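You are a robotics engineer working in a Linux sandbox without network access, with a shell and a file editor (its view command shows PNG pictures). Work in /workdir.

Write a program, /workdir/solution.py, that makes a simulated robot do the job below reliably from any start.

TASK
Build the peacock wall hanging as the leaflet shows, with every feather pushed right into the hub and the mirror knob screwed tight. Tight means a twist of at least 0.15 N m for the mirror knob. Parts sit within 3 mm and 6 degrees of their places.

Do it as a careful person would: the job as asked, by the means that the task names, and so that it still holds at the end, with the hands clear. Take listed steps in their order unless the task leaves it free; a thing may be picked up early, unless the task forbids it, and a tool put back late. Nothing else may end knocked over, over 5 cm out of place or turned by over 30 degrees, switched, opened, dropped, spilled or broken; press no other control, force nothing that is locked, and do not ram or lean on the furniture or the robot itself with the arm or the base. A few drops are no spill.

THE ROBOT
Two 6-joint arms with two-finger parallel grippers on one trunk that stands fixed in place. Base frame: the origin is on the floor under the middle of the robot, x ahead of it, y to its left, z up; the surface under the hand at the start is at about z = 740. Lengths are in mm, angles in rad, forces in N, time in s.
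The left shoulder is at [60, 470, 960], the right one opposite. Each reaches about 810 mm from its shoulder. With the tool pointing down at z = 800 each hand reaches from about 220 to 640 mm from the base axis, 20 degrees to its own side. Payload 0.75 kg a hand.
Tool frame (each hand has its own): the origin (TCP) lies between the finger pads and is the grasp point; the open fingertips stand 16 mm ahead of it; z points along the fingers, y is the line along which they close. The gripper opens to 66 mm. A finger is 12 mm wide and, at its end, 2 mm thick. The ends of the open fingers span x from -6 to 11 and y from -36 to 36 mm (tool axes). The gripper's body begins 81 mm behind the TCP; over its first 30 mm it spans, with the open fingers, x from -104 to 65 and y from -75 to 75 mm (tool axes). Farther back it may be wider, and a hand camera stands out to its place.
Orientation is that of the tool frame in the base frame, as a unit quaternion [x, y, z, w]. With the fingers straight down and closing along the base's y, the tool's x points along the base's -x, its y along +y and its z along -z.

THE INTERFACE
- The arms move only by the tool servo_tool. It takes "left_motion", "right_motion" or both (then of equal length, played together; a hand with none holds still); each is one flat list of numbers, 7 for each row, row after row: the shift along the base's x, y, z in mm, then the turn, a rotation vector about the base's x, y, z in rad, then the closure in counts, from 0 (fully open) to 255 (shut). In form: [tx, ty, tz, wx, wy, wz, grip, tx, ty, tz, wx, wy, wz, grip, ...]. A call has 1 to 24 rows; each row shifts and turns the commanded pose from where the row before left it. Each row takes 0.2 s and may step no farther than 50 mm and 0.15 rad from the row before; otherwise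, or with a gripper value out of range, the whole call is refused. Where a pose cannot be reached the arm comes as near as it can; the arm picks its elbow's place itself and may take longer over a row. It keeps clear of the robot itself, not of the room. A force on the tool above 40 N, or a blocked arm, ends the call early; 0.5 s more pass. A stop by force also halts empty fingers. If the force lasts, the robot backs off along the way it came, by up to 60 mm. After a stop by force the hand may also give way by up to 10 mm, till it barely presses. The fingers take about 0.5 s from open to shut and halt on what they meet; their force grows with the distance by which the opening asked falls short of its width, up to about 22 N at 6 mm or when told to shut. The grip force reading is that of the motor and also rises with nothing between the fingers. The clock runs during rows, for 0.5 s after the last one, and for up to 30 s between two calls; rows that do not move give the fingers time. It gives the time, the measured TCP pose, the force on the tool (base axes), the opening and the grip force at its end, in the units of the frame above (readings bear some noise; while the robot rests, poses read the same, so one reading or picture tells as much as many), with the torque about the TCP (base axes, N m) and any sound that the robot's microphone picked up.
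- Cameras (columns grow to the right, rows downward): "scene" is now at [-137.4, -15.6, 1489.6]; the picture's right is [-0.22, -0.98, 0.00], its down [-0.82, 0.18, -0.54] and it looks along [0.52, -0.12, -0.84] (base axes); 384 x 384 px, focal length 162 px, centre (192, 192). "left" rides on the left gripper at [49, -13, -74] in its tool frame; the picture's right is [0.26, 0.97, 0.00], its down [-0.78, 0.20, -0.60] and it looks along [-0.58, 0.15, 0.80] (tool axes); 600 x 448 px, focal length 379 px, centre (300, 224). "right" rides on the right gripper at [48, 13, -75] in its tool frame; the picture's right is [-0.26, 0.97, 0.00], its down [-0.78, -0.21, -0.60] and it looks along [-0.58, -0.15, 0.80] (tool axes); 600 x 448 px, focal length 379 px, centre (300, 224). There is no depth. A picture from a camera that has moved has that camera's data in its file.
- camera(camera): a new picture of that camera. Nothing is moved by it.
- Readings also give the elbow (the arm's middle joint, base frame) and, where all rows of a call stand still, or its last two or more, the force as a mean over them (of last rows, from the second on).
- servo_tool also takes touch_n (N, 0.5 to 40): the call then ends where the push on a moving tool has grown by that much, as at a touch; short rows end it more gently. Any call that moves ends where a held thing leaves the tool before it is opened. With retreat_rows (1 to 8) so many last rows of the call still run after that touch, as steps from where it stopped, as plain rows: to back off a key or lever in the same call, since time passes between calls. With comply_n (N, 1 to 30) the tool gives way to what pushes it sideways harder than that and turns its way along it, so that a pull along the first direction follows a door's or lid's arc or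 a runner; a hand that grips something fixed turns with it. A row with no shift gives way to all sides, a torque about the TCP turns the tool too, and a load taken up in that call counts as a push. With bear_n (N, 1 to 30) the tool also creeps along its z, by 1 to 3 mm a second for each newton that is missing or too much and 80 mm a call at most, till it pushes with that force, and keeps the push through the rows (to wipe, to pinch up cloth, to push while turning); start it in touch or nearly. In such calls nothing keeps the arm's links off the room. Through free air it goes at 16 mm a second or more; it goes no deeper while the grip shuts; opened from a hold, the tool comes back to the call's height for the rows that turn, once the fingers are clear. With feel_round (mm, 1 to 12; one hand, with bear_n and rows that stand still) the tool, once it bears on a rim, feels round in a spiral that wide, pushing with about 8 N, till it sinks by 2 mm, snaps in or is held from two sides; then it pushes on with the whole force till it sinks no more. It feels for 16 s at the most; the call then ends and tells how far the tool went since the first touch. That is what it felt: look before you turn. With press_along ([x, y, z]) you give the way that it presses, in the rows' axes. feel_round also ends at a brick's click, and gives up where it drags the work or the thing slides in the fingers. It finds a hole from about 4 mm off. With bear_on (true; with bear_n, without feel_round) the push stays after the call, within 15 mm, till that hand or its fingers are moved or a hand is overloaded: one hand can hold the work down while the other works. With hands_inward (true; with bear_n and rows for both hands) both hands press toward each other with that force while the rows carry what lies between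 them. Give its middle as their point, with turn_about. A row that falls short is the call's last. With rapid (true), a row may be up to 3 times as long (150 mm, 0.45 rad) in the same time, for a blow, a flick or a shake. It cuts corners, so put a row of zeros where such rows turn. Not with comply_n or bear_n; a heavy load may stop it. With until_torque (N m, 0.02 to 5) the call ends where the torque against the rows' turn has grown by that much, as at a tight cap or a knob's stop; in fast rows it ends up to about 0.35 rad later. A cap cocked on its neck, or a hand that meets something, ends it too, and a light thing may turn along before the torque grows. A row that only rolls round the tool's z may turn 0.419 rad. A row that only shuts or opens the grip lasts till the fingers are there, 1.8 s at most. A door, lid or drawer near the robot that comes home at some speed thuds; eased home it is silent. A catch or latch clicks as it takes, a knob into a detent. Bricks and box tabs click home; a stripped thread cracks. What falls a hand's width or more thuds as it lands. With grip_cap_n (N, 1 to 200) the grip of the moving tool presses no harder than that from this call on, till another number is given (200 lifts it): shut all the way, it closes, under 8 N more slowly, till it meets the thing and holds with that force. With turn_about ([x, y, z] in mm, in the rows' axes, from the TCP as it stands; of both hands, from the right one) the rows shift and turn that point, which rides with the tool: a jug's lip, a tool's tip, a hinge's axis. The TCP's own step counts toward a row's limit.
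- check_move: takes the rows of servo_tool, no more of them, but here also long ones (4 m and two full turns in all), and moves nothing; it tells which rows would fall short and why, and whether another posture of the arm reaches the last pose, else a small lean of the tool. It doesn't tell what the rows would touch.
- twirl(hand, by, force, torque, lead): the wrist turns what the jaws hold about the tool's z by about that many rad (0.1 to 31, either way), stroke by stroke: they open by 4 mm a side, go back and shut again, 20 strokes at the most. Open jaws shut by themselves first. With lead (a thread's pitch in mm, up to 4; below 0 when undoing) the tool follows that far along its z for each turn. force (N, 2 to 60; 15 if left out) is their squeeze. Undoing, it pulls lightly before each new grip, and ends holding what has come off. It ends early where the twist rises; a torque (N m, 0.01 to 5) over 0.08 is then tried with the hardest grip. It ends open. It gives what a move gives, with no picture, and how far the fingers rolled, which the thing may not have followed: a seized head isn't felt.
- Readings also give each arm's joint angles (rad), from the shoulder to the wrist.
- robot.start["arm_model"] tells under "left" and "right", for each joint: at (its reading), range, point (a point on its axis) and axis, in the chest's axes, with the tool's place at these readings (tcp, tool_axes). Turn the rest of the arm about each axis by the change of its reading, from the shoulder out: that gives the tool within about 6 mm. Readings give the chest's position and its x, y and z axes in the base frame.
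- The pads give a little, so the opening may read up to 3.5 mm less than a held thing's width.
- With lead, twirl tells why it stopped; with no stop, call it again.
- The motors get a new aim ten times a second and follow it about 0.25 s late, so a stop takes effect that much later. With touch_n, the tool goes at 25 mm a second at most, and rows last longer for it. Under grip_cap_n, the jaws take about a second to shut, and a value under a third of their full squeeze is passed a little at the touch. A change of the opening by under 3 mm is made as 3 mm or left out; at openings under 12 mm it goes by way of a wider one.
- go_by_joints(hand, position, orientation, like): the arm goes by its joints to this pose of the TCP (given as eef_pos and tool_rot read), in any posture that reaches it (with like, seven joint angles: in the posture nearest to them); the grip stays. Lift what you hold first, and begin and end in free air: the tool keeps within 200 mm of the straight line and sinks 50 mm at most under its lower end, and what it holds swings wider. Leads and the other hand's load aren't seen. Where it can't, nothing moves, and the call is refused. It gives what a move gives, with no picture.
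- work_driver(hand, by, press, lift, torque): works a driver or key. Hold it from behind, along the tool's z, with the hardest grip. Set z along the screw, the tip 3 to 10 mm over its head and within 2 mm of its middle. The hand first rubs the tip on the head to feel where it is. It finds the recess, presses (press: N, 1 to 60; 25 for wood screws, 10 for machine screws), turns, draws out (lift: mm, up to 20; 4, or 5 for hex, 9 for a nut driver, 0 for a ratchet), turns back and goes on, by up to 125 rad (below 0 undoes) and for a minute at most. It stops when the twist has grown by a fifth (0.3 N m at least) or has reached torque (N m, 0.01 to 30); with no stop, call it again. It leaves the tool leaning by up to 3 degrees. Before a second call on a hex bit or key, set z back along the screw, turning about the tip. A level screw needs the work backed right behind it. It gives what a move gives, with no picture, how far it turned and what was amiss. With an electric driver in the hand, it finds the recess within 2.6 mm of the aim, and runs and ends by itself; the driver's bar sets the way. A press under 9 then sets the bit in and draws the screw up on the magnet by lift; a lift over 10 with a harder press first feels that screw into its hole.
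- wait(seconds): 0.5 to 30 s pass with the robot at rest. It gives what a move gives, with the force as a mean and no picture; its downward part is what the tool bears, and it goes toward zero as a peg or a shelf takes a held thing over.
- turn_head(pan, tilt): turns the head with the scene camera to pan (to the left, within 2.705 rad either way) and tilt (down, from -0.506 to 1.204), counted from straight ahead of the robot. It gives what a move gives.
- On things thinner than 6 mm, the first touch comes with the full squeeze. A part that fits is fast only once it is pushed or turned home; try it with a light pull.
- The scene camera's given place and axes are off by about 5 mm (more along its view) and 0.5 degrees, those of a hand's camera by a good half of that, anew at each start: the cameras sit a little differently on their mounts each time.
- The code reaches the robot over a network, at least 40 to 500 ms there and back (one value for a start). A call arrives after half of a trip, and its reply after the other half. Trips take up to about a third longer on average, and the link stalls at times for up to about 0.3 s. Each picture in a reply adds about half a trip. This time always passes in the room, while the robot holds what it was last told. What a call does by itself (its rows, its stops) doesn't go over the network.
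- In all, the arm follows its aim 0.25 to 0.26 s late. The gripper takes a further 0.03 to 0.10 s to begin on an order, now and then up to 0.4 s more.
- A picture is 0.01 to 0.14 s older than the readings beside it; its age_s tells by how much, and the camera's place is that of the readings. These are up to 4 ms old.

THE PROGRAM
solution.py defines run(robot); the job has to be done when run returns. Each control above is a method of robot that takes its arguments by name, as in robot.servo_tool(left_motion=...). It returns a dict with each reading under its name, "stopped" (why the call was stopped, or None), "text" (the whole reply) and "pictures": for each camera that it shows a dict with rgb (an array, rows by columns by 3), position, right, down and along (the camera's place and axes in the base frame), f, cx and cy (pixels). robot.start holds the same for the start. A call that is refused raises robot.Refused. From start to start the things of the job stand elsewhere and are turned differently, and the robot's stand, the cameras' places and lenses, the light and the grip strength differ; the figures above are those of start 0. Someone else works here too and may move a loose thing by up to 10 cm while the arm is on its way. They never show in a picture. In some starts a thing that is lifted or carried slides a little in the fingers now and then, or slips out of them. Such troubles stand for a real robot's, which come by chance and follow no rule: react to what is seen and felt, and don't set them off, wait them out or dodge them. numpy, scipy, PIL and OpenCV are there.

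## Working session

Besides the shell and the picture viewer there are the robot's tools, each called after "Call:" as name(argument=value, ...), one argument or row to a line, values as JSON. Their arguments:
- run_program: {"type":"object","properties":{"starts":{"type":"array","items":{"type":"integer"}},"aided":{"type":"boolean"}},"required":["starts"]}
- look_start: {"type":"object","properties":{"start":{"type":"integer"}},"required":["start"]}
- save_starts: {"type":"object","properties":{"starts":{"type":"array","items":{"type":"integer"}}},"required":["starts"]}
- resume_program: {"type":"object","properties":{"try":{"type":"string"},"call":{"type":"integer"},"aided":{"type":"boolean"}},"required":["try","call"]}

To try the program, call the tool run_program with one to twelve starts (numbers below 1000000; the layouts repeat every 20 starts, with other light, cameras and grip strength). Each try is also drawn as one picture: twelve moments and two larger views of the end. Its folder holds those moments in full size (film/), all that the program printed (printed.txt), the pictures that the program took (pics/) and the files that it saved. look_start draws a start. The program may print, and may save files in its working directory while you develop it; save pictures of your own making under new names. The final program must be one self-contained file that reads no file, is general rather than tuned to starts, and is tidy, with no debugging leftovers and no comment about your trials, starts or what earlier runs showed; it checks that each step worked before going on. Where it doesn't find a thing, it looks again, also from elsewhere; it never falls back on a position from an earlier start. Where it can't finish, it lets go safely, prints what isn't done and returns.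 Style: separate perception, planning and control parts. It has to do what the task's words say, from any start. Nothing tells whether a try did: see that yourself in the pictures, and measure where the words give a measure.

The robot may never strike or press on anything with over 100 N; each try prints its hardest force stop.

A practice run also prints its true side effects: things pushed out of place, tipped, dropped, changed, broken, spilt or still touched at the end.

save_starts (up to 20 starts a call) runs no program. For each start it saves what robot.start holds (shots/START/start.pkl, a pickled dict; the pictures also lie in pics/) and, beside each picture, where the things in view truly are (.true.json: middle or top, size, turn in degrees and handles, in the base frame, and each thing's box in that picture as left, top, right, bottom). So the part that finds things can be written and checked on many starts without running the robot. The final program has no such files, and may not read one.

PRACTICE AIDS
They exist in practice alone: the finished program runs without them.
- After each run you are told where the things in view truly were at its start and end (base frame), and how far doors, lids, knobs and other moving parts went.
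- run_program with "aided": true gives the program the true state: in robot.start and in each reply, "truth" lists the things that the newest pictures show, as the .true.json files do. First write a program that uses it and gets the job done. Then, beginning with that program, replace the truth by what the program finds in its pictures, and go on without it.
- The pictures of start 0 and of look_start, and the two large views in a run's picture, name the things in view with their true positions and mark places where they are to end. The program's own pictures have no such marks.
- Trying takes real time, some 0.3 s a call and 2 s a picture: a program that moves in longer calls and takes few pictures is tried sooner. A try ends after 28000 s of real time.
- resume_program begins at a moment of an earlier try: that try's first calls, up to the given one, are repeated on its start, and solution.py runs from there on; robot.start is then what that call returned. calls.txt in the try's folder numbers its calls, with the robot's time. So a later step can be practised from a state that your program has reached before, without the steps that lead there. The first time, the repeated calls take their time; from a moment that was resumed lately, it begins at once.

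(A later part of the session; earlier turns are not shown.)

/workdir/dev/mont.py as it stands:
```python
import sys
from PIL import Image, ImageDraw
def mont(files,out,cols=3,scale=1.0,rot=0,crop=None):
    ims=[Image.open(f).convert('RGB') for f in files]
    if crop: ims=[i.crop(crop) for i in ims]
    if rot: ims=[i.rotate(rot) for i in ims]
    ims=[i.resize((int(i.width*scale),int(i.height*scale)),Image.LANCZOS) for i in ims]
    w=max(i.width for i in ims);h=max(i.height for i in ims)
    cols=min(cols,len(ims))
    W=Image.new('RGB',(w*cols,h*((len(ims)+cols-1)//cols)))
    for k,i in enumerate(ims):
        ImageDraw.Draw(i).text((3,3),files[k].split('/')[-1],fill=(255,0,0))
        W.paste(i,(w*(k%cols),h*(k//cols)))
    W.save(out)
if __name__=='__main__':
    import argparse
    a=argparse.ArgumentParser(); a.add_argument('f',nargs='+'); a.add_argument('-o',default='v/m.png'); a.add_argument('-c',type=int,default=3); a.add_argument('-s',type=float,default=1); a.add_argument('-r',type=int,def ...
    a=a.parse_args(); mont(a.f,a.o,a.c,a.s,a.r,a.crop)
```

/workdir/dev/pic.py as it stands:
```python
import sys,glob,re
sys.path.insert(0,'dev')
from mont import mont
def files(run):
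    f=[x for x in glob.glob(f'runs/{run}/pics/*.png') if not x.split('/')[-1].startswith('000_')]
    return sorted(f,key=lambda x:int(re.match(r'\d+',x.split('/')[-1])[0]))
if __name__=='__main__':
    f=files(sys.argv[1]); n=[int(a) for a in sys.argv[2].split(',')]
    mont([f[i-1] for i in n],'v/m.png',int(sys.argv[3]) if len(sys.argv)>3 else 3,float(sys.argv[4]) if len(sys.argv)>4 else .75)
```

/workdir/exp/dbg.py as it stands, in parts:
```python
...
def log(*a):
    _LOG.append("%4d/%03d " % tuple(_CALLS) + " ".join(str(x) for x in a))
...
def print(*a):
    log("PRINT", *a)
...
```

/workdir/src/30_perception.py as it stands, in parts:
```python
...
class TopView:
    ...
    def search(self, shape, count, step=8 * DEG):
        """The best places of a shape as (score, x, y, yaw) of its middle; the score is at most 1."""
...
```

View /workdir/runs/062_start4413/film.png

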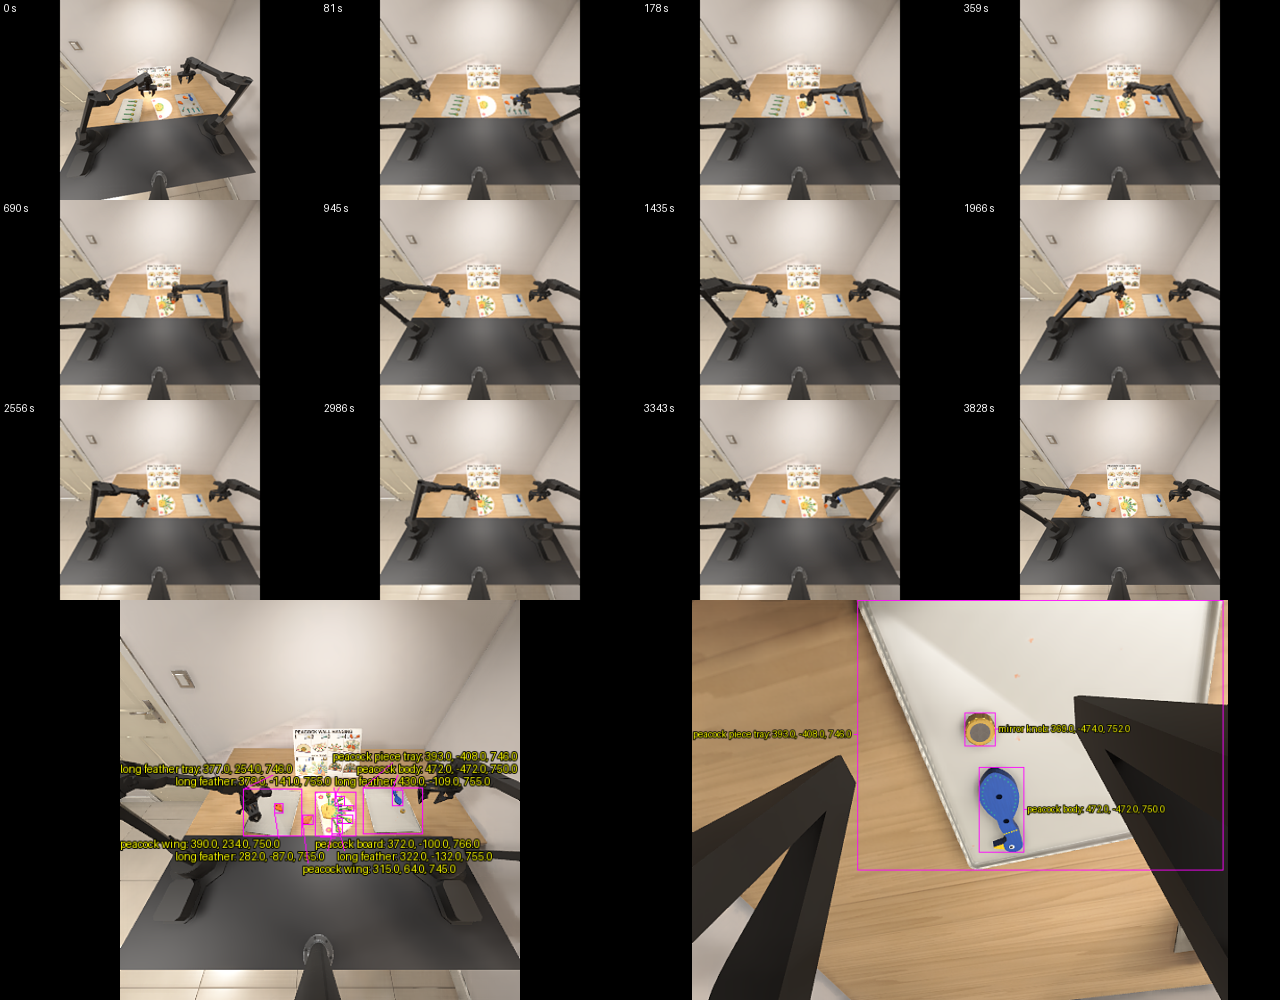

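```bash
cd /workdir && awk -F/ '$1>=359 && $1<=432' runs/062_start4413/log.txt | grep -v "   fit " | cut -c1-200 | head -90; python3 dev/pic.py 062_start4413 118,126,127,128,129,130 3 0.8
```

```text
 359/111     follow board 202 250
 359/111     check long feather 108 139 180
 359/111   review 7 long feather [-0.5 0.2 -0.0 | 0.0 0.0 -0.8] error 0.5
 359/111 MOVE right right wing [483.9 -368.9 744.6 | 0.0 0.0 -73.2] w40 lean(0 0) cost 0.0 seat 9 
 359/111     route 0 inf 24
 361/112     tray 75 77 [386.2 -404.5 740.2 | 0.0 0.0 2.0]
 361/112     observe [('right wing', [474.0, -404.0, 755.0], -73), ('left wing', [400.0, -318.0, 755.0], 2), ('body', [465.0, -471.0, 755.0], -88), ('knob', [361.0, -474.0, 757.0], -167)]
 363/113     follow right wing 109 115
 365/113   down [0.0 0.6 0.8 | -0.3 -0.2 -0.0] 58
 366/113   grip 38.9 40
 368/114     in hand 89 99 [-0.0 -1.3 -1.3 | -1.3 0.6 -1.0] 38.9
 368/114     route 828.0 500 24
 368/114     carry [787, 787, 787, 777, 777, 777, 777, 783, 784, 784, 784, 784, 784, 772, 772, 782, 792, 792, 793, 793, 798, 815, 815, 815, 815, 823, 823, 825, 825, 825, 825, 825]
 372/115     in hand 48 102 [0.3 -0.0 -0.2 | -0.5 -0.2 -0.2] 38.9
 372/115     follow board 55 65
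 372/115   sight [1.6 0.4 41.4 | 0.2 -0.9 -0.2] board moved [0.1 0.1 0.0 | 0.0 0.0 -0.0]
 374/116     in hand 55 99 [-0.1 0.0 0.0 | 0.2 0.1 0.0] 38.9
 374/116     follow board 50 59
 374/116   sight [0.6 0.5 13.5 | -0.1 -0.1 -0.1] board moved [0.3 0.3 -0.0 | 0.0 0.0 0.0]
 376/117     in hand 71 99 [-0.0 -0.0 0.0 | 0.3 0.1 0.1] 38.9
 376/117     follow board 51 59
 376/117   sight [0.2 0.4 4.2 | -0.2 0.4 -0.2] board moved [-0.1 -0.1 -0.0 | 0.0 0.0 -0.0]
 378/118     in hand 78 100 [0.1 0.1 -0.5 | -0.1 0.8 0.1] 38.9
 378/118     follow board 49 57
 378/118   sight [0.2 0.4 1.1 | 0.7 0.5 -0.2] board moved [-0.0 0.2 -0.0 | 0.0 0.0 0.1]
 383/119     follow board 76 107
 383/119     check right wing 78 114 120
 383/119   review 9 right wing [0.1 0.1 -0.8 | 0.5 -0.5 -0.2] error 0.4
 383/119 MOVE right left wing [430.7 -300.3 745.3 | 0.0 0.0 2.1] w40 lean(0 -0) cost 0.0 seat 10 
 383/119     route 0 inf 24
 386/120     tray 83 85 [386.7 -406.5 740.1 | 0.0 0.0 1.7]
 386/120     observe [('left wing', [400.0, -319.0, 755.0], 2)]
 388/121     follow left wing 111 114
 390/121   down [-0.1 0.5 0.6 | 0.1 -0.0 -0.1] 58
 391/121   grip 38.9 40
 393/122     in hand 96 104 [0.3 0.5 -1.3 | 0.1 0.8 0.4] 38.9
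 393/122     route 828.0 500 24
 393/122     carry [784, 784, 784, 784, 784, 784, 784, 784, 784, 784, 777, 792, 792, 792, 793, 793, 793, 797, 800, 815, 815, 825, 825, 825, 825, 825, 825, 825, 825, 825, 825, 825, 825, 825, 825, 825]
 397/123     in hand 68 102 [0.6 0.4 -0.5 | 0.0 -0.0 0.3] 38.9
 397/123     follow board 53 88
 397/123   sight [2.1 1.0 42.1 | -0.3 -0.2 -0.2] board moved [0.0 -0.1 -0.0 | 0.0 0.0 -0.0]
 399/124     in hand 71 103 [-0.7 -0.3 0.9 | 0.1 -0.3 -0.2] 38.9
 399/124     follow board 65 98
 399/124   sight [-0.1 0.1 13.4 | -0.1 0.2 0.3] board moved [0.1 -0.3 -0.0 | 0.0 0.0 -0.2]
 401/125     in hand 73 104 [0.1 -0.1 -0.0 | -0.0 0.1 -0.2] 38.9
 401/125     follow board 61 89
 401/125   sight [-1.8 -1.6 9.5 | -0.5 0.5 0.2] board moved [0.0 -0.0 -0.0 | 0.0 0.0 0.0]
 402/125     feel 1.3 [-1.5 -1.7 8.9 | -0.9 0.9 0.1]
 403/125     feel 1.6 [-1.4 -1.7 9.2 | -0.6 0.4 0.1]
 404/125     feel 2.0 [0.8 0.2 4.7 | -0.4 0.2 0.1]
 405/126     in hand 77 102 [0.1 0.0 -0.6 | 0.0 1.2 -0.0] 38.9
 405/126     follow board 66 99
 405/126   sight [0.5 0.4 5.5 | 0.7 -0.6 0.0] board moved [-0.5 -0.1 -0.0 | 0.0 0.0 0.0]
 407/127     in hand 83 104 [-0.1 -0.1 0.1 | 0.4 0.3 0.0] 38.9
 407/127     follow board 63 99
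 407/127   sight [0.7 0.3 -0.1 | 0.2 -0.1 -0.0] board moved [0.2 -0.3 -0.0 | 0.0 0.0 0.0]
 412/128     follow board 77 143
 412/128     check left wing 60 110 120
 412/128   review 10 left wing [0.6 -0.4 -0.5 | -0.1 0.1 -0.1] error 0.6
 412/128     route 0 inf 24
 414/129     follow board 295 471
 414/129     check short feather 93 104 126
 414/129   review 0 short feather [-0.2 -0.6 -0.0 | 0.0 0.0 2.8] error 1.4
 414/129     check short feather 83 109 126
 414/129   review 1 short feather [-0.2 0.4 -0.0 | 0.0 0.0 -0.2] error 0.4
 414/129     check short feather 60 77 126
 414/129   review 2 short feather [1.0 0.2 -0.0 | 0.0 0.0 -0.5] error 1.5
 414/129     check short feather 66 101 126
 414/129   review 3 short feather [-0.2 0.0 -0.0 | 0.0 0.0 -1.2] error 0.7
 414/129     check long feather 95 120 180
 414/129   review 4 long feather [-0.5 0.2 -0.0 | -0.0 -0.0 0.1] error 0.4
 414/129     check long feather 87 130 180
 414/129   review 5 long feather [-0.3 0.0 -0.0 | 0.0 -0.0 0.9] error 0.9
 414/129     check long feather 120 163 180
 414/129   review 6 long feather [-0.4 0.1 -0.0 | 0.0 0.0 -0.2] error 0.1
 414/129     check long feather 34 50 180
 414/129     check long feather 98 153 180
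 414/129   review 8 long feather [-0.2 -0.1 -0.0 | 0.0 0.0 -0.4] error 0.6
 414/129     check right wing 51 115 120
 414/129     check left wing 53 111 120
 414/129     route 0 inf 24
 416/130     follow board 255 371
 416/130     check long feather 104 138 180
 416/130   review 7 long feather [-0.3 0.3 -0.0 | 0.0 0.0 -1.0] error 0.6
 416/130     check right wing 25 33 120
 416/130     check left wing 55 114 120
 416/130     route 0 inf 24
 418/131     follow board 299 483
 418/131     check right wing 55 119 120
 418/131     check left wing 54 114 120
```

View /workdir/v/m.png

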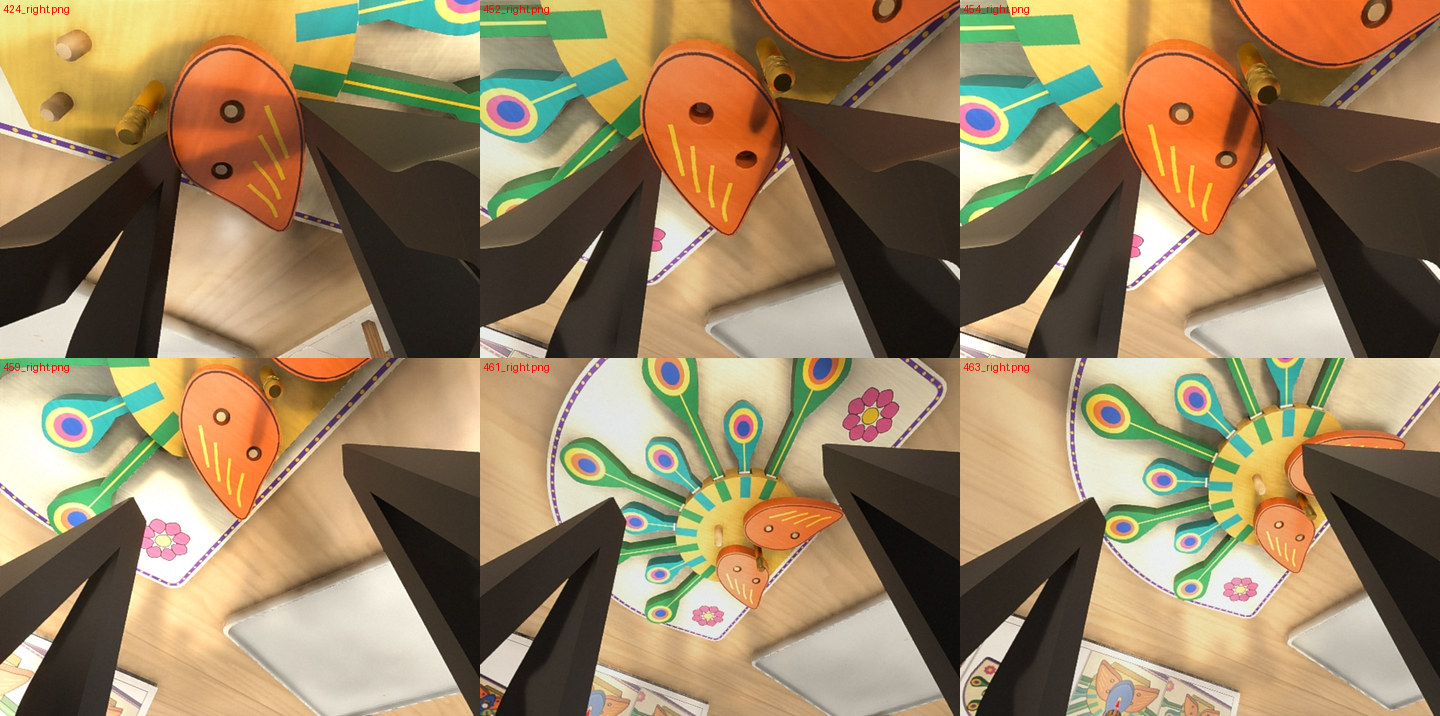

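```bash
cd /workdir && sed -n '/^def wing_shape/,/^def knob_shape/p' src/20_models.py; sed -n '/^COLOURS/,/^}/p' src/20_models.py; cat > /tmp/c1.py <<'E'
import glob,re,collections,numpy as np
for run in sorted(glob.glob('runs/055*')+glob.glob('runs/062*')):
    d=collections.defaultdict(list)
    for l in open(run+'/log.txt'):
        m=re.search(r'check (.*?) (\d+) (\d+) (\d+)',l)
        if m and int(m[3])>0.6*int(m[4]): d[m[1]].append(int(m[2])/int(m[3]))
    print(run[5:],' | '.join('%s %s'%(k.split()[0][:5],np.round(np.percentile(d[k],[10,50])*100).astype(int).tolist()) for k in ('short feather','long feather','right wing','left wing','body','knob') if d[k]))
E
python3 /tmp/c1.py
```

```text
def wing_shape(name, side):
    """Its frame is that of the board when it sits in its place."""
    shape, z, mirror = Shape(name, "orange"), PART_THICKNESS, np.array([side, 1])
    shape.add_slab((WING_OUTLINE * mirror)[::side], "straw")
    for stroke in WING_STROKES:
        shape.add_path(stroke * mirror, z, "orange", "yellow", width=1.3)
        shape.add_patch(np.r_[np.add(stroke, 0.4), np.add(stroke, -0.4)[::-1]] * mirror, z, "yellow")
    for peg in WING_PEGS:
        shape.add_hole(peg * mirror, 3.2)
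    return shape


def body_shape():
    """Its frame is that of the board when it sits in its place."""
    shape, z = Shape("body", "blue"), PART_THICKNESS
    shape.add_slab(BODY_OUTLINE)
    for pin in (STUD, DOWEL):
        shape.add_hole(pin, 3.1)
    shape.add_oval((2.1, 62.1), 3.5, 3.5, z, "white", "blue", count=10)
    shape.add_path([(-7.5, 38.2), (6.9, 40.1)], z, "blue", "yellow", width=2.0)
    shape.add_path([(11.5, 54.6), (11.5, 63.1)], z, "blue", "yellow")
    shape.add_patch([(11.5, 55), (22, 57), (22, 59), (11.5, 62.6)], z, "yellow")
    shape.add_dots(np.r_[BODY_DOTS, np.multiply(BODY_DOTS, [-1, 1])], z, "blue", "teal", 1.8)
    return shape


def knob_shape():
COLOURS = dict(
    cream=(225, 212, 178), gold=(192, 152, 60), green=(52, 122, 68), teal=(46, 130, 131),
    purple=(110, 65, 130), pink=(208, 80, 115), yellow=(230, 184, 44), dot=(120, 100, 65),
    dark=(45, 20, 12), grey=(170, 170, 170), orange=(218, 102, 44), blue=(52, 72, 156),
    white=(230, 230, 225), black=(45, 45, 45), mirror=(125, 118, 112), wood=(185, 145, 105),
    straw=(181, 161, 105))

TABLE_Z = 740.0
STAND_FRONT = 178.0
STAND_HALF_WIDTH = 700.0
STAND_TOP = 825.0
TRAY_HALF = np.array([155.0, 125.0])
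TRAY_FLOOR = 5.0
TRAY_HEIGHT = 12.0
LEAFLET_HALF_WIDTH = 210.0
LEAFLET_HEIGHT = 300.0
LEAFLET_LEAN = 0.3
BOARD_THICKNESS = 10.0
BOARD_CENTRE = np.array([0.0, 27.0, 0.0])
PART_THICKNESS = 10.0
HUB_RADIUS = 51.7
HUB_HEIGHT = 14.6
SLOT_END = 32.0
KNOB_RADIUS = 13.5
KNOB_HEIGHT = 14.0
STUD = np.array([0.0, -12.0])
STUD_TOP = 43.0
DOWEL = np.array([0.0, 22.0])
DOWEL_TOP = 33.0
WING_PEGS = np.array([[22.0, -6.0], [26.0, -26.0]])
PEG_TOP = 23.6
BARE_SPOTS = [(x * side, y) for x, y in ((45, 124), (114, 66), (130, -42)) for side in (1, -1)]

LONG_FEATHER = dict(
    half=[(0, 2.9), (3.1, 3.5), (61.2, 3.5), (70.3, 8.1), (82.2, 13.1), (87.1, 14.6), (91.3, 15.2),
          (95.1, 14.2), (100, 10.8), (104.5, 5.8), (106, 2.2)],
    colour="green", quill=75,
    eye=[("yellow", 90.1, 12.9, 10.8), ("orange", 89.7, 9.2, 7.7), ("blue", 88.6, 6.0, 4.9)])
SHORT_FEATHER = dict(
    half=[(0, 2.6), (2.8, 3.4), (29, 3.4), (37.6, 7.4), (45.1, 10.5), (49.2, 11.7), (52.7, 12),
          (55.7, 11), (59.1, 8.3), (62.6, 4.3), (64, 1.4)],
    colour="teal", quill=39,
    eye=[("yellow", 51.1, 10.5, 8.7), ("pink", 50.7, 7.5, 6.3), ("blue", 49.6, 4.7, 3.8)])
FEATHER_MARK = 20.55
WING_OUTLINE = [
    (5.5, -5.4), (5.6, -12.7), (7, -19.1), (10, -25.9), (13.8, -30.8), (18.4, -33.8), (24.4, -35.9),
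    (33.3, -38.1), (39.1, -39.8), (48.1, -43.5), (53.4, -45), (56.4, -44.6), (57.5, -41.9),
    (56.5, -35.8), (54.2, -27.5), (49.7, -15.7), (45.2, -6.7), (39.5, 1.5), (33.7, 6.6), (28, 9.4),
    (21.2, 11), (15.5, 10.4), (10.8, 7.2), (7, 1.9)]
WING_STROKES = [
    [(30.3, -1.1), (36.9, -7.7), (43.1, -13.9)], [(32.5, -10.2), (40.4, -16.6), (45.7, -21.9)],
    [(34.4, -19.2), (43.3, -24.8), (48, -29.8)], [(36.5, -28.3), (46.3, -33.2), (50.8, -38)]]
BODY_OUTLINE = [
    (-0.2, -42), (4.3, -40.7), (10.1, -36.1), (15.6, -29.3), (18.4, -22.6), (20.1, -14.1), (19.5, -5.3),
    (17, 3.3), (13.7, 10.8), (9.4, 18.2), (9.2, 28.1), (7.9, 35.6), (4.8, 46.9), (5.3, 49.9),
    (9.3, 54.5), (21.5, 56.8), (22.2, 58.8), (10.6, 63), (7.6, 68.2), (2, 71), (-4.2, 70.3),
    (-9.3, 66.1), (-11, 60.6), (-10, 55.5), (-10.9, 45.3), (-9.2, 38), (-6.8, 28.8), (-6.8, 21.5),
    (-12.5, 12.8), (-16.5, 4.4), (-19.4, -5), (-20, -13.6), (-18.6, -21.8), (-15.1, -29.9),
    (-10, -36.3), (-4.7, -40.5)]
BODY_DOTS = [(2.3, -37.7), (6.3, -34.9), (9.7, -31.4), (12.5, -27.4), (14.5, -22.9), (15.8, -18.2),
             (16.4, -13.4), (16.3, -8.5), (15.4, -3.6), (14, 1), (12.2, 5.6), (10.1, 10)]


def ellipse(centre, a, b=None, start=0, end=360, count=24):
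    angles = np.linspace(start, end, count, endpoint=end - start < 360) * DEG
    return np.c_[a * np.cos(angles), (b or a) * np.sin(angles)] + centre


def rectangle(a, b):
    return np.array([(a, -b), (a, b), (-a, b), (-a, -b)], float)


def slot_angle(slot):
    return (10 + 20 * slot) * DEG


class Prism:
    """An upright solid, kept as a map of the distance from its outline."""
    CELL = 0.5
    BORDER = 24

    def __init__(self, outline, bottom, top):
        self.outline, self.bottom, self.top = np.asarray(outline, float), bottom, top
        self.corner = self.outline.min(0) - self.BORDER
        size = np.ceil((np.ptp(self.outline, axis=0) + 2 * self.BORDER) / self.CELL).astype(int)
        inside = np.zeros(size[::-1], np.uint8)
        corners = np.round(((self.outline - self.corner) / self.CELL - 0.5) * 16).astype(np.int32)
        cv2.fillPoly(inside, [corners], 1, shift=4)
        self.map = self.CELL * (cv2.distanceTransform(1 - inside, cv2.DIST_L2, 5)
                                - cv2.distanceTransform(inside, cv2.DIST_L2, 5))

    def distance(self, points):
        """How far points lie outside of the outline, seen from above; below 0 inside."""
        cells = np.clip((points[..., :2] - self.corner) / self.CELL, 0, np.array(self.map.shape[::-1]) - 1)
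        cells = cells.astype(int)
        return self.map[cells[..., 1], cells[..., 0]]


class Shape:
    """What a thing looks like: samples of its edges, coloured patches and solids."""
    EDGE = np.dtype([("point", float, 3), ("tangent", float, 3), ("contrast", float, 3),
                     ("width", float), ("wall", float)])

    def __init__(self, name, colour=None, back="wood", ground="grey"):
        self.name, self.colour, self.back, self.ground = name, colour, back, ground
        self.edges = np.zeros(0, self.EDGE)
        self.patches = []
        self.solids = []
        self.outline, self.middle, self.round, self.hides_own_edges = None, np.zeros(3), False, True
        self.holes, self.look_alikes = [], []

    def add_edges(self, points, tangents, left, right, width=0.0, wall=0.0):
        """Steps from the colour left to right, or with a width, lines of right on left."""
        edges = np.zeros(len(points), self.EDGE)
        edges["point"], edges["width"], edges["wall"] = points, width, wall
        edges["tangent"] = unit(tangents)
        edges["contrast"] = np.log(np.add(COLOURS[right], 12.0) / np.add(COLOURS[left], 12.0))
        self.edges = np.r_[self.edges, edges]

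    def add_path(self, corners, z, left, right, closed=False, step=2.5, **style):
        corners = np.c_[corners, np.full(len(corners), z)]
        for a, b in list(zip(corners, np.roll(corners, -1, 0)))[:None if closed else -1]:
            count = max(1, round(norm(b - a) / step))
            self.add_edges(a + np.outer((np.arange(count) + 0.5) / count, b - a), b - a, left, right, **style)

    def add_oval(self, centre, a, b, z, inner, outer, count=16, **style):
        ring = ellipse((0, 0), a, b, count=count)
        tangents = np.c_[-ring[:, 1] * a / b, ring[:, 0] * b / a, np.zeros(count)]
        self.add_edges(np.c_[ring + centre, np.full(count, z)], tangents, inner, outer, **style)
        self.add_patch(ellipse(centre, a, b), z, inner)

    def add_hole(self, centre, radius):
        self.add_oval(centre, radius, radius, PART_THICKNESS, "dark", self.colour, count=12)
        self.holes.append(centre)

    def add_dots(self, centres, z, ground, colour, width):
        for tangent in np.eye(3)[:2]:
            self.add_edges(np.c_[centres, np.full(len(centres), z)], tangent, ground, colour, width=width)

    def add_patch(self, outline, z, colour):
        self.patches.append((colour, np.c_[outline, np.full(len(outline), z)]))

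    def add_solid(self, outline, bottom, top):
        if not self.solids:
            self.outline = np.array(outline, float)
            self.middle = np.r_[(self.outline.min(0) + self.outline.max(0)) / 2, top]
        self.solids.append((Prism(outline, bottom, top), np.eye(4)))

    def add_slab(self, outline, ground="grey"):
        self.add_path(outline, PART_THICKNESS, self.colour, ground, closed=True, wall=PART_THICKNESS)
        self.add_patch(outline, PART_THICKNESS, self.colour)
        self.add_solid(outline, 0, PART_THICKNESS)

    @property
    def centre(self):
        return self.middle * (1, 1, 0.5)

    @cached_property
    def rim(self):
        """Points all round the outline, at the level of the origin."""
        ends = zip(self.outline, np.roll(self.outline, -1, 0))
        points = np.vstack([np.linspace(a, b, 1 + int(norm(b - a) / 10), endpoint=False) for a, b in ends])
        return np.c_[points, np.zeros(len(points))]

    @cached_property
    def corners(self):
        """Points all round the outline, at the bottom and at the top."""
        return np.r_[self.rim, self.rim + UP * self.middle[2]]

    @cached_property
    def skin(self):
        """Samples of a part's whole surface: their points, outward areas and colours' numbers; -1 for a wall."""
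        prism, names, step = self.solids[0][0], list(COLOURS), 3.5
        ticks = (np.arange(-20, 21) * step + middle for middle in self.middle[:2])
        face = np.array([(x, y, prism.top) for x, y in product(*ticks)])
        face = face[prism.distance(face) < -0.3]
        paints, backs = (np.full(len(face), names.index(colour)) for colour in (self.colour, self.back))
        for colour, outline in self.patches:
            paints[Prism(outline[:, :2], 0, 0).distance(face) < -0.6] = names.index(colour)
        for hole in self.holes:
            backs[np.linalg.norm(face[:, :2] - hole, axis=1) < 3.2] = names.index("dark")
        samples = [(point, UP * step ** 2, colour) for point, colour in zip(face, paints)]
        samples += [(point * (1, 1, 0), -UP * step ** 2, colour) for point, colour in zip(face, backs)]
        for (a, b), share in product(zip(self.rim, np.roll(self.rim, -1, 0)), (1 / 6, 1 / 2, 5 / 6)):
            samples.append((a + (b - a + UP * prism.top) * share, np.cross(b - a, UP) * prism.top / 3, -1))
        return [np.array(column) for column in zip(*samples)]

    def joined(self, other, at, firmly):
        """This shape with another one on it, whose edges count only if it sits there firmly."""
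        result = copy(self)
        edges = other.edges[:None if firmly else 0].copy()
        edges["point"], edges["tangent"] = apply(at, edges["point"]), edges["tangent"] @ at[:3, :3].T
        result.edges = np.r_[self.edges, edges]
        result.patches = self.patches + [(colour, apply(at, outline)) for colour, outline in other.patches]
        result.solids = self.solids + [(prism, at @ frame) for prism, frame in other.solids]
        return result


def feather_shape(name, half, colour, quill, eye):
    """Its origin lies under the stem's tip, and x runs to the head."""
    shape, z, half = Shape(name, colour), PART_THICKNESS, np.array(half, float)
    shape.add_slab(np.r_[half * [1, -1], half[::-1]])
    shape.add_path([(FEATHER_MARK, -3), (FEATHER_MARK, 3)], z, colour, "white", step=2, width=1.2)
    shape.add_path([(23, 0), (quill, 0)], z, colour, "yellow", width=1.0)
    shape.add_patch([(23, -0.3), (quill, -0.3), (quill, 0.3), (23, 0.3)], z, "yellow")
    for inner, x, a, b in eye:
        shape.add_oval((x, 0), a, b, z, inner, colour, count=20)
        colour = inner
    return shape


def wing_shape(name, side):
    """Its frame is that of the board when it sits in its place."""
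    shape, z, mirror = Shape(name, "orange"), PART_THICKNESS, np.array([side, 1])
    shape.add_slab((WING_OUTLINE * mirror)[::side], "straw")
    for stroke in WING_STROKES:
        shape.add_path(stroke * mirror, z, "orange", "yellow", width=1.3)
        shape.add_patch(np.r_[np.add(stroke, 0.4), np.add(stroke, -0.4)[::-1]] * mirror, z, "yellow")
    for peg in WING_PEGS:
        shape.add_hole(peg * mirror, 3.2)
    return shape


def body_shape():
    """Its frame is that of the board when it sits in its place."""
    shape, z = Shape("body", "blue"), PART_THICKNESS
    shape.add_slab(BODY_OUTLINE)
    for pin in (STUD, DOWEL):
        shape.add_hole(pin, 3.1)
    shape.add_oval((2.1, 62.1), 3.5, 3.5, z, "white", "blue", count=10)
    shape.add_path([(-7.5, 38.2), (6.9, 40.1)], z, "blue", "yellow", width=2.0)
    shape.add_path([(11.5, 54.6), (11.5, 63.1)], z, "blue", "yellow")
    shape.add_patch([(11.5, 55), (22, 57), (22, 59), (11.5, 62.6)], z, "yellow")
    shape.add_dots(np.r_[BODY_DOTS, np.multiply(BODY_DOTS, [-1, 1])], z, "blue", "teal", 1.8)
    return shape


def knob_shape():
    shape = Shape("knob", "gold", "gold")
    shape.round, shape.holes = True, [(0, 0)]
    shape.add_solid(ellipse((0, 0), KNOB_RADIUS), 0, KNOB_HEIGHT)
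    shape.add_oval((0, 0), 13.2, 13.2, KNOB_HEIGHT, "gold", "grey", count=36, wall=KNOB_HEIGHT)
    shape.add_oval((0, 0), 8.85, 8.85, KNOB_HEIGHT, "mirror", "gold", count=48)
    return shape


def board_shape():
    """Its origin is the hub's centre on the board's face, and y runs up the middle of the fan."""
    shape = Shape("board", ground="wood")
    shape.look_alikes = [flat(0, 0, 0, slot_angle(slot) - slot_angle(0)) for slot in (-2, -1, 1, 2)]
    edge = np.r_[ellipse((0, 0), 148, end=180, count=61), [(-148, -50), (-140, -58), (140, -58), (148, -50)]]
    shape.add_solid(edge, -BOARD_THICKNESS, 0)
    shape.add_patch(edge, 0, "cream")
    border = np.r_[[(144.15, -48)], ellipse((0, 0), 144.2, end=180, count=91), [(-144.15, -48)]]
    for line in (border, [(-135, -54.33), (135, -54.33)]):
        shape.add_path(line, 0, "cream", "purple", step=5, width=2.5)
    for side in (1, -1):
        shape.add_patch(ellipse((111.8 * side, -25.9), 16), 0, "pink")
        shape.add_oval((111.8 * side, -25.9), 4.85, 4.85, 0, "yellow", "cream", count=10)
    hub = np.r_[ellipse((0, 0), HUB_RADIUS, end=180, count=46), [(-35.8, -39.8), (35.8, -39.8)]]
    shape.add_solid(hub, 0, HUB_HEIGHT)
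    shape.add_patch(hub, HUB_HEIGHT, "gold")
    shape.add_path(hub[:46], HUB_HEIGHT, "gold", "cream", step=3.5, wall=np.nan)
    shape.add_path(np.roll(hub, -45, 0)[:4], HUB_HEIGHT, "gold", "cream", step=3.5, wall=np.nan)
    for slot in range(9):
        axes, colour = rot_z(slot_angle(slot))[:2, :2].T, "teal" if slot % 2 else "green"
        for line in ([(37.5, -3.43), (50, -3.43)], [(50, 3.43), (37.5, 3.43)], [(36.05, 2.4), (36.05, -2.4)]):
            shape.add_path(line @ axes, HUB_HEIGHT, colour, "gold", step=2)
        shape.add_patch([(36, -3.4), (51.5, -3.4), (51.5, 3.4), (36, 3.4)] @ axes, HUB_HEIGHT, colour)
        shape.add_dots([(57, 0), (63, 0), (69, 0), (75, 0)] @ axes, 0, "cream", "dot", 1.5)
    pins = [(STUD, STUD_TOP), (DOWEL, DOWEL_TOP)]
    for centre, top in pins + [(peg * [side, 1], PEG_TOP) for peg in WING_PEGS for side in (1, -1)]:
        shape.add_solid(ellipse(centre, 3), HUB_HEIGHT, top)
    return shape


def tray_shape():
    shape, outer, inner = Shape("tray"), rectangle(*TRAY_HALF), rectangle(*TRAY_HALF - 5)
    shape.add_solid(outer, 0, TRAY_FLOOR)
    shape.add_patch(outer, TRAY_HEIGHT, "grey")
    shape.add_solid(np.r_[outer, outer[:1], inner[:1], inner[::-1]], TRAY_FLOOR, TRAY_HEIGHT)
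    shape.add_path(outer, TRAY_HEIGHT, "grey", "wood", closed=True, step=5, wall=TRAY_HEIGHT)
    shape.hides_own_edges = False
    return shape


def leaflet_shape():
    """A flight of steps round the leaning sheet. Its origin is the middle of its foot, and x runs back."""
    shape = Shape("leaflet")
    for level in np.arange(0, LEAFLET_HEIGHT, 50):
        shape.add_solid(rectangle(100, LEAFLET_HALF_WIDTH) + (100 + level * LEAFLET_LEAN, 0), level, level + 50)
    return shape


def stand_shape():
    shape = Shape("stand")
    shape.add_solid(rectangle(150, STAND_HALF_WIDTH) + (STAND_FRONT - 150, 0), 0, STAND_TOP)
    return shape


def fingertip_shape(opening):
    """The outlines of both fingers' ends as a hand camera sees them, in the tool frame."""
    shape = Shape("fingers")
    lines = [((12.25, 10.1, -4), (8.1, 2.1, 15.75), np.linspace(0, 0.9, 10)),
             ((8.1, 0, 15.75), (-1.55, -0.15, 15.5), np.linspace(0.15, 0.85, 8)),
             ((-1.55, -0.15, 15.5), (-8.5, 1.76, -4), np.linspace(0.1, 1.2, 10))]
    for side in (1, -1):
        for a, b, shares in lines:
            a, b = (np.add(end, (0, opening / 2 + 0.08, 0)) * (1, side, 1) for end in (a, b))
            shape.add_edges(a + np.outer(shares, b - a), (b - a) * side, "black", "grey")
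    return shape


def finger_corners(opening, side, length=80.0):
    """The corners of one finger's hull up to so far behind its tip, in the tool frame."""
    tip = np.array([(8.1, 0, 15.75), (8.1, 2.1, 15.75), (-1.6, 2.1, 15.5), (-1.6, 0, 15.5)])
    taper = np.array([(0.21, 0, -1), (0.21, 0.41, -1), (-0.36, 0.41, -1), (-0.36, 0.09, -1)])
    return (np.r_[tip, tip + taper * length] + (0, opening / 2, 0)) * (1, side, 1)


@cache
def hand_points(opening):
    """Points all over the fingers, the gripper's body and its camera, in the tool frame."""
    points = [(x, y, z) for x in np.linspace(-104, 75, 6) for y in np.linspace(-75, 75, 5) for z in (-81, -150)]
    points += [(60, y, -70) for y in (-30, 0, 30)]
    for side in (1, -1):
        for length in (0, 3, 6, 9, 14, 20, 30, 45, 62, 80):
            corners = finger_corners(opening, side, length)[4:]
            points += [*corners, *(corners + np.roll(corners, 1, 0)) / 2]
    return np.array(points)


@cache
def closing_points(opening, width):
    """Points all over the way that the fingers' ends take as they shut on something of a width."""
    points = np.vstack([hand_points(gap) for gap in range(opening, width - 1, -3)])
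    return points[points[:, 2] > 0]


FINGERTIP = np.array([3.3, 0.0, 15.7])
SHAPES = {shape.name: shape for shape in (
    board_shape(), tray_shape(), leaflet_shape(), stand_shape(),
    feather_shape("short feather", **SHORT_FEATHER), feather_shape("long feather", **LONG_FEATHER),
    wing_shape("right wing", 1), wing_shape("left wing", -1), body_shape(), knob_shape())}


class Seat:
    """Where a part belongs, in the board's frame. A part without pins slides in along its -x.

    gates are the distances from home at which the part meets the slot's mouth or a pin's top.
    """

    def __init__(self, name, place, pins=(), pin_tops=()):
        self.shape, self.place, self.pins, self.slides = SHAPES[name], place, pins, not pins
        self.entry = np.array([1.0, 0, 0]) if self.slides else UP
        self.gates = [HUB_RADIUS - SLOT_END] if self.slides else [top - place[2, 3] for top in pin_tops]

    def before(self, distance, height=0.0, dip=0.0):
        """The place that lies this far back on the way in, lifted and with the tip dipped."""
        return self.place @ pose(self.entry * distance + UP * height, rot_y(-dip))

    def miss(self, place):
        """How far a part is from home: back along the way in, beside it, and turned."""
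        change = inverse(self.place) @ place
        point = np.zeros(3) if self.slides else self.shape.middle
        shift = apply(change, point) - point
        back = shift @ self.entry
        return back, norm(shift - back * self.entry), 0.0 if self.shape.round else norm(rotvec(change))

    def error(self, place):
        """How far a part is from its place in mm, a turn of 2 degrees counting as 1 mm."""
        back, _, turn = self.miss(place)
        middle = apply(place, self.shape.middle) - apply(self.place, self.shape.middle)
        way = self.place[:3, :3] @ self.entry
        return max(np.hypot(max(back + 0.5 * self.slides, 0), norm(middle - (middle @ way) * way)), turn / DEG / 2)

    def aside(self, place, gate):
        """The level miss, in the board's axes, of the stem's tip or of the holes."""
        point = np.r_[self.pins[gate], 0] if self.pins else np.zeros(3)
        shift = (apply(place, point) - apply(self.place, point)) * (1, 1, 0)
        way = self.place[:3, :3] @ self.entry
        return shift - (shift @ way) * way

    def has_taken(self, place, gate=0):
        """Whether a part is past a gate."""
        back, beside, turn = self.miss(place)
        return -4 < back < self.gates[gate] - (1 if self.shape.round else 2) and beside < 4 and turn < 0.25


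def feather_seats(name, slots):
    return [Seat(name, flat(0, 0, 0, slot_angle(slot)) @ flat(SLOT_END, 0)) for slot in slots]


LEAFLET_STEPS = {
    "the short feathers": feather_seats("short feather", (1, 3, 5, 7)),
    "the long feathers": feather_seats("long feather", (0, 2, 4, 6, 8)),
    "the wings": [Seat(name, flat(0, 0, HUB_HEIGHT), [WING_PEGS.mean(0) * (side, 1)], [PEG_TOP])
                  for name, side in (("right wing", 1), ("left wing", -1))],
    "the body": [Seat("body", flat(0, 0, HUB_HEIGHT + PART_THICKNESS), [STUD, DOWEL], [STUD_TOP, DOWEL_TOP])],
    "the mirror knob": [Seat("knob", flat(*STUD, HUB_HEIGHT + 2 * PART_THICKNESS), [(0, 0)], [STUD_TOP])]}
SEATS = [seat for seats in LEAFLET_STEPS.values() for seat in seats]
KNOB_SEAT = SEATS[-1]


@cache
def board_with(seats):
    shape = SHAPES["board"]
    for seat in seats:
        shape = shape.joined(seat.shape, seat.place, firmly=not seat.slides)
    return shape


055_start4400 short [77, 83] | long [73, 86] | right [77, 79] | left [59, 60] | body [80, 81] | knob [73, 75]
055_start4401 short [76, 86] | long [77, 85] | right [56, 67] | left [52, 71] | body [64, 71] | knob [77, 78]
055_start4402 short [87, 95] | long [87, 93] | right [75, 77] | left [79, 81] | body [80, 80] | knob [76, 78]
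055_start4403 short [83, 86] | long [86, 90] | right [80, 85] | left [69, 69] | body [83, 83] | knob [76, 78]
055_start4404 short [87, 91] | long [82, 85] | right [75, 79] | left [64, 68] | body [88, 88] | knob [75, 78]
055_start4405 short [81, 82] | long [79, 85] | right [77, 80] | left [57, 59] | body [81, 81] | knob [67, 73]
055_start4406 short [86, 91] | long [82, 88]
055_start4407 short [80, 85] | long [80, 87] | right [64, 65] | left [58, 68] | body [63, 63] | knob [76, 78]
055_start4408 short [84, 91] | long [85, 92] | right [67, 68] | left [71, 85] | body [78, 79] | knob [69, 74]
055_start4409 short [78, 90] | long [88, 91] | right [80, 82] | left [61, 63] | body [74, 75] | knob [73, 77]
055_start4410 short [75, 84] | long [83, 89] | right [62, 64] | left [64, 70] | body [77, 80] | knob [71, 75]
055_start4411 short [87, 91] | long [88, 91] | right [77, 82] | left [66, 73] | body [84, 84] | knob [78, 78]
062_start4412 short [83, 87] | long [78, 86] | right [72, 72] | left [59, 63] | body [67, 67] | knob [75, 77]
062_start4413 short [64, 77] | long [60, 74] | right [14, 40] | left [37, 46]
062_start4414 short [89, 94] | long [87, 91] | right [74, 76] | left [71, 71] | body [72, 72] | knob [76, 80]
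062_start4415 short [90, 93] | long [79, 85] | right [67, 72] | left [82, 83] | body [86, 86] | knob [68, 78]
062_start4416 short [84, 91] | long [86, 89] | right [68, 71] | left [65, 74] | body [80, 80] | knob [59, 67]
062_start4417 short [82, 87] | long [87, 91] | right [70, 77] | left [55, 67] | body [83, 83] | knob [65, 71]
062_start4418 short [79, 90] | long [77, 83] | right [73, 74] | left [69, 73] | body [86, 86] | knob [77, 78]
062_start4419 short [78, 83] | long [73, 81] | right [28, 40] | left [29, 49] | body [83, 84] | knob [79, 80]
062_start5503 short [89, 94] | long [91, 98] | right [84, 86] | left [65, 67] | body [77, 80] | knob [74, 79]
062_start5506 short [85, 92] | long [86, 87] | right [74, 76] | left [71, 72] | body [78, 78] | knob [18, 69]
062_start5508 short [81, 89] | long [75, 77] | right [68, 79] | left [64, 65] | body [81, 82] | knob [72, 75]
062_start5510 short [68, 80] | long [71, 79] | right [50, 56] | left [58, 58] | body [82, 84] | knob [60, 63]
```

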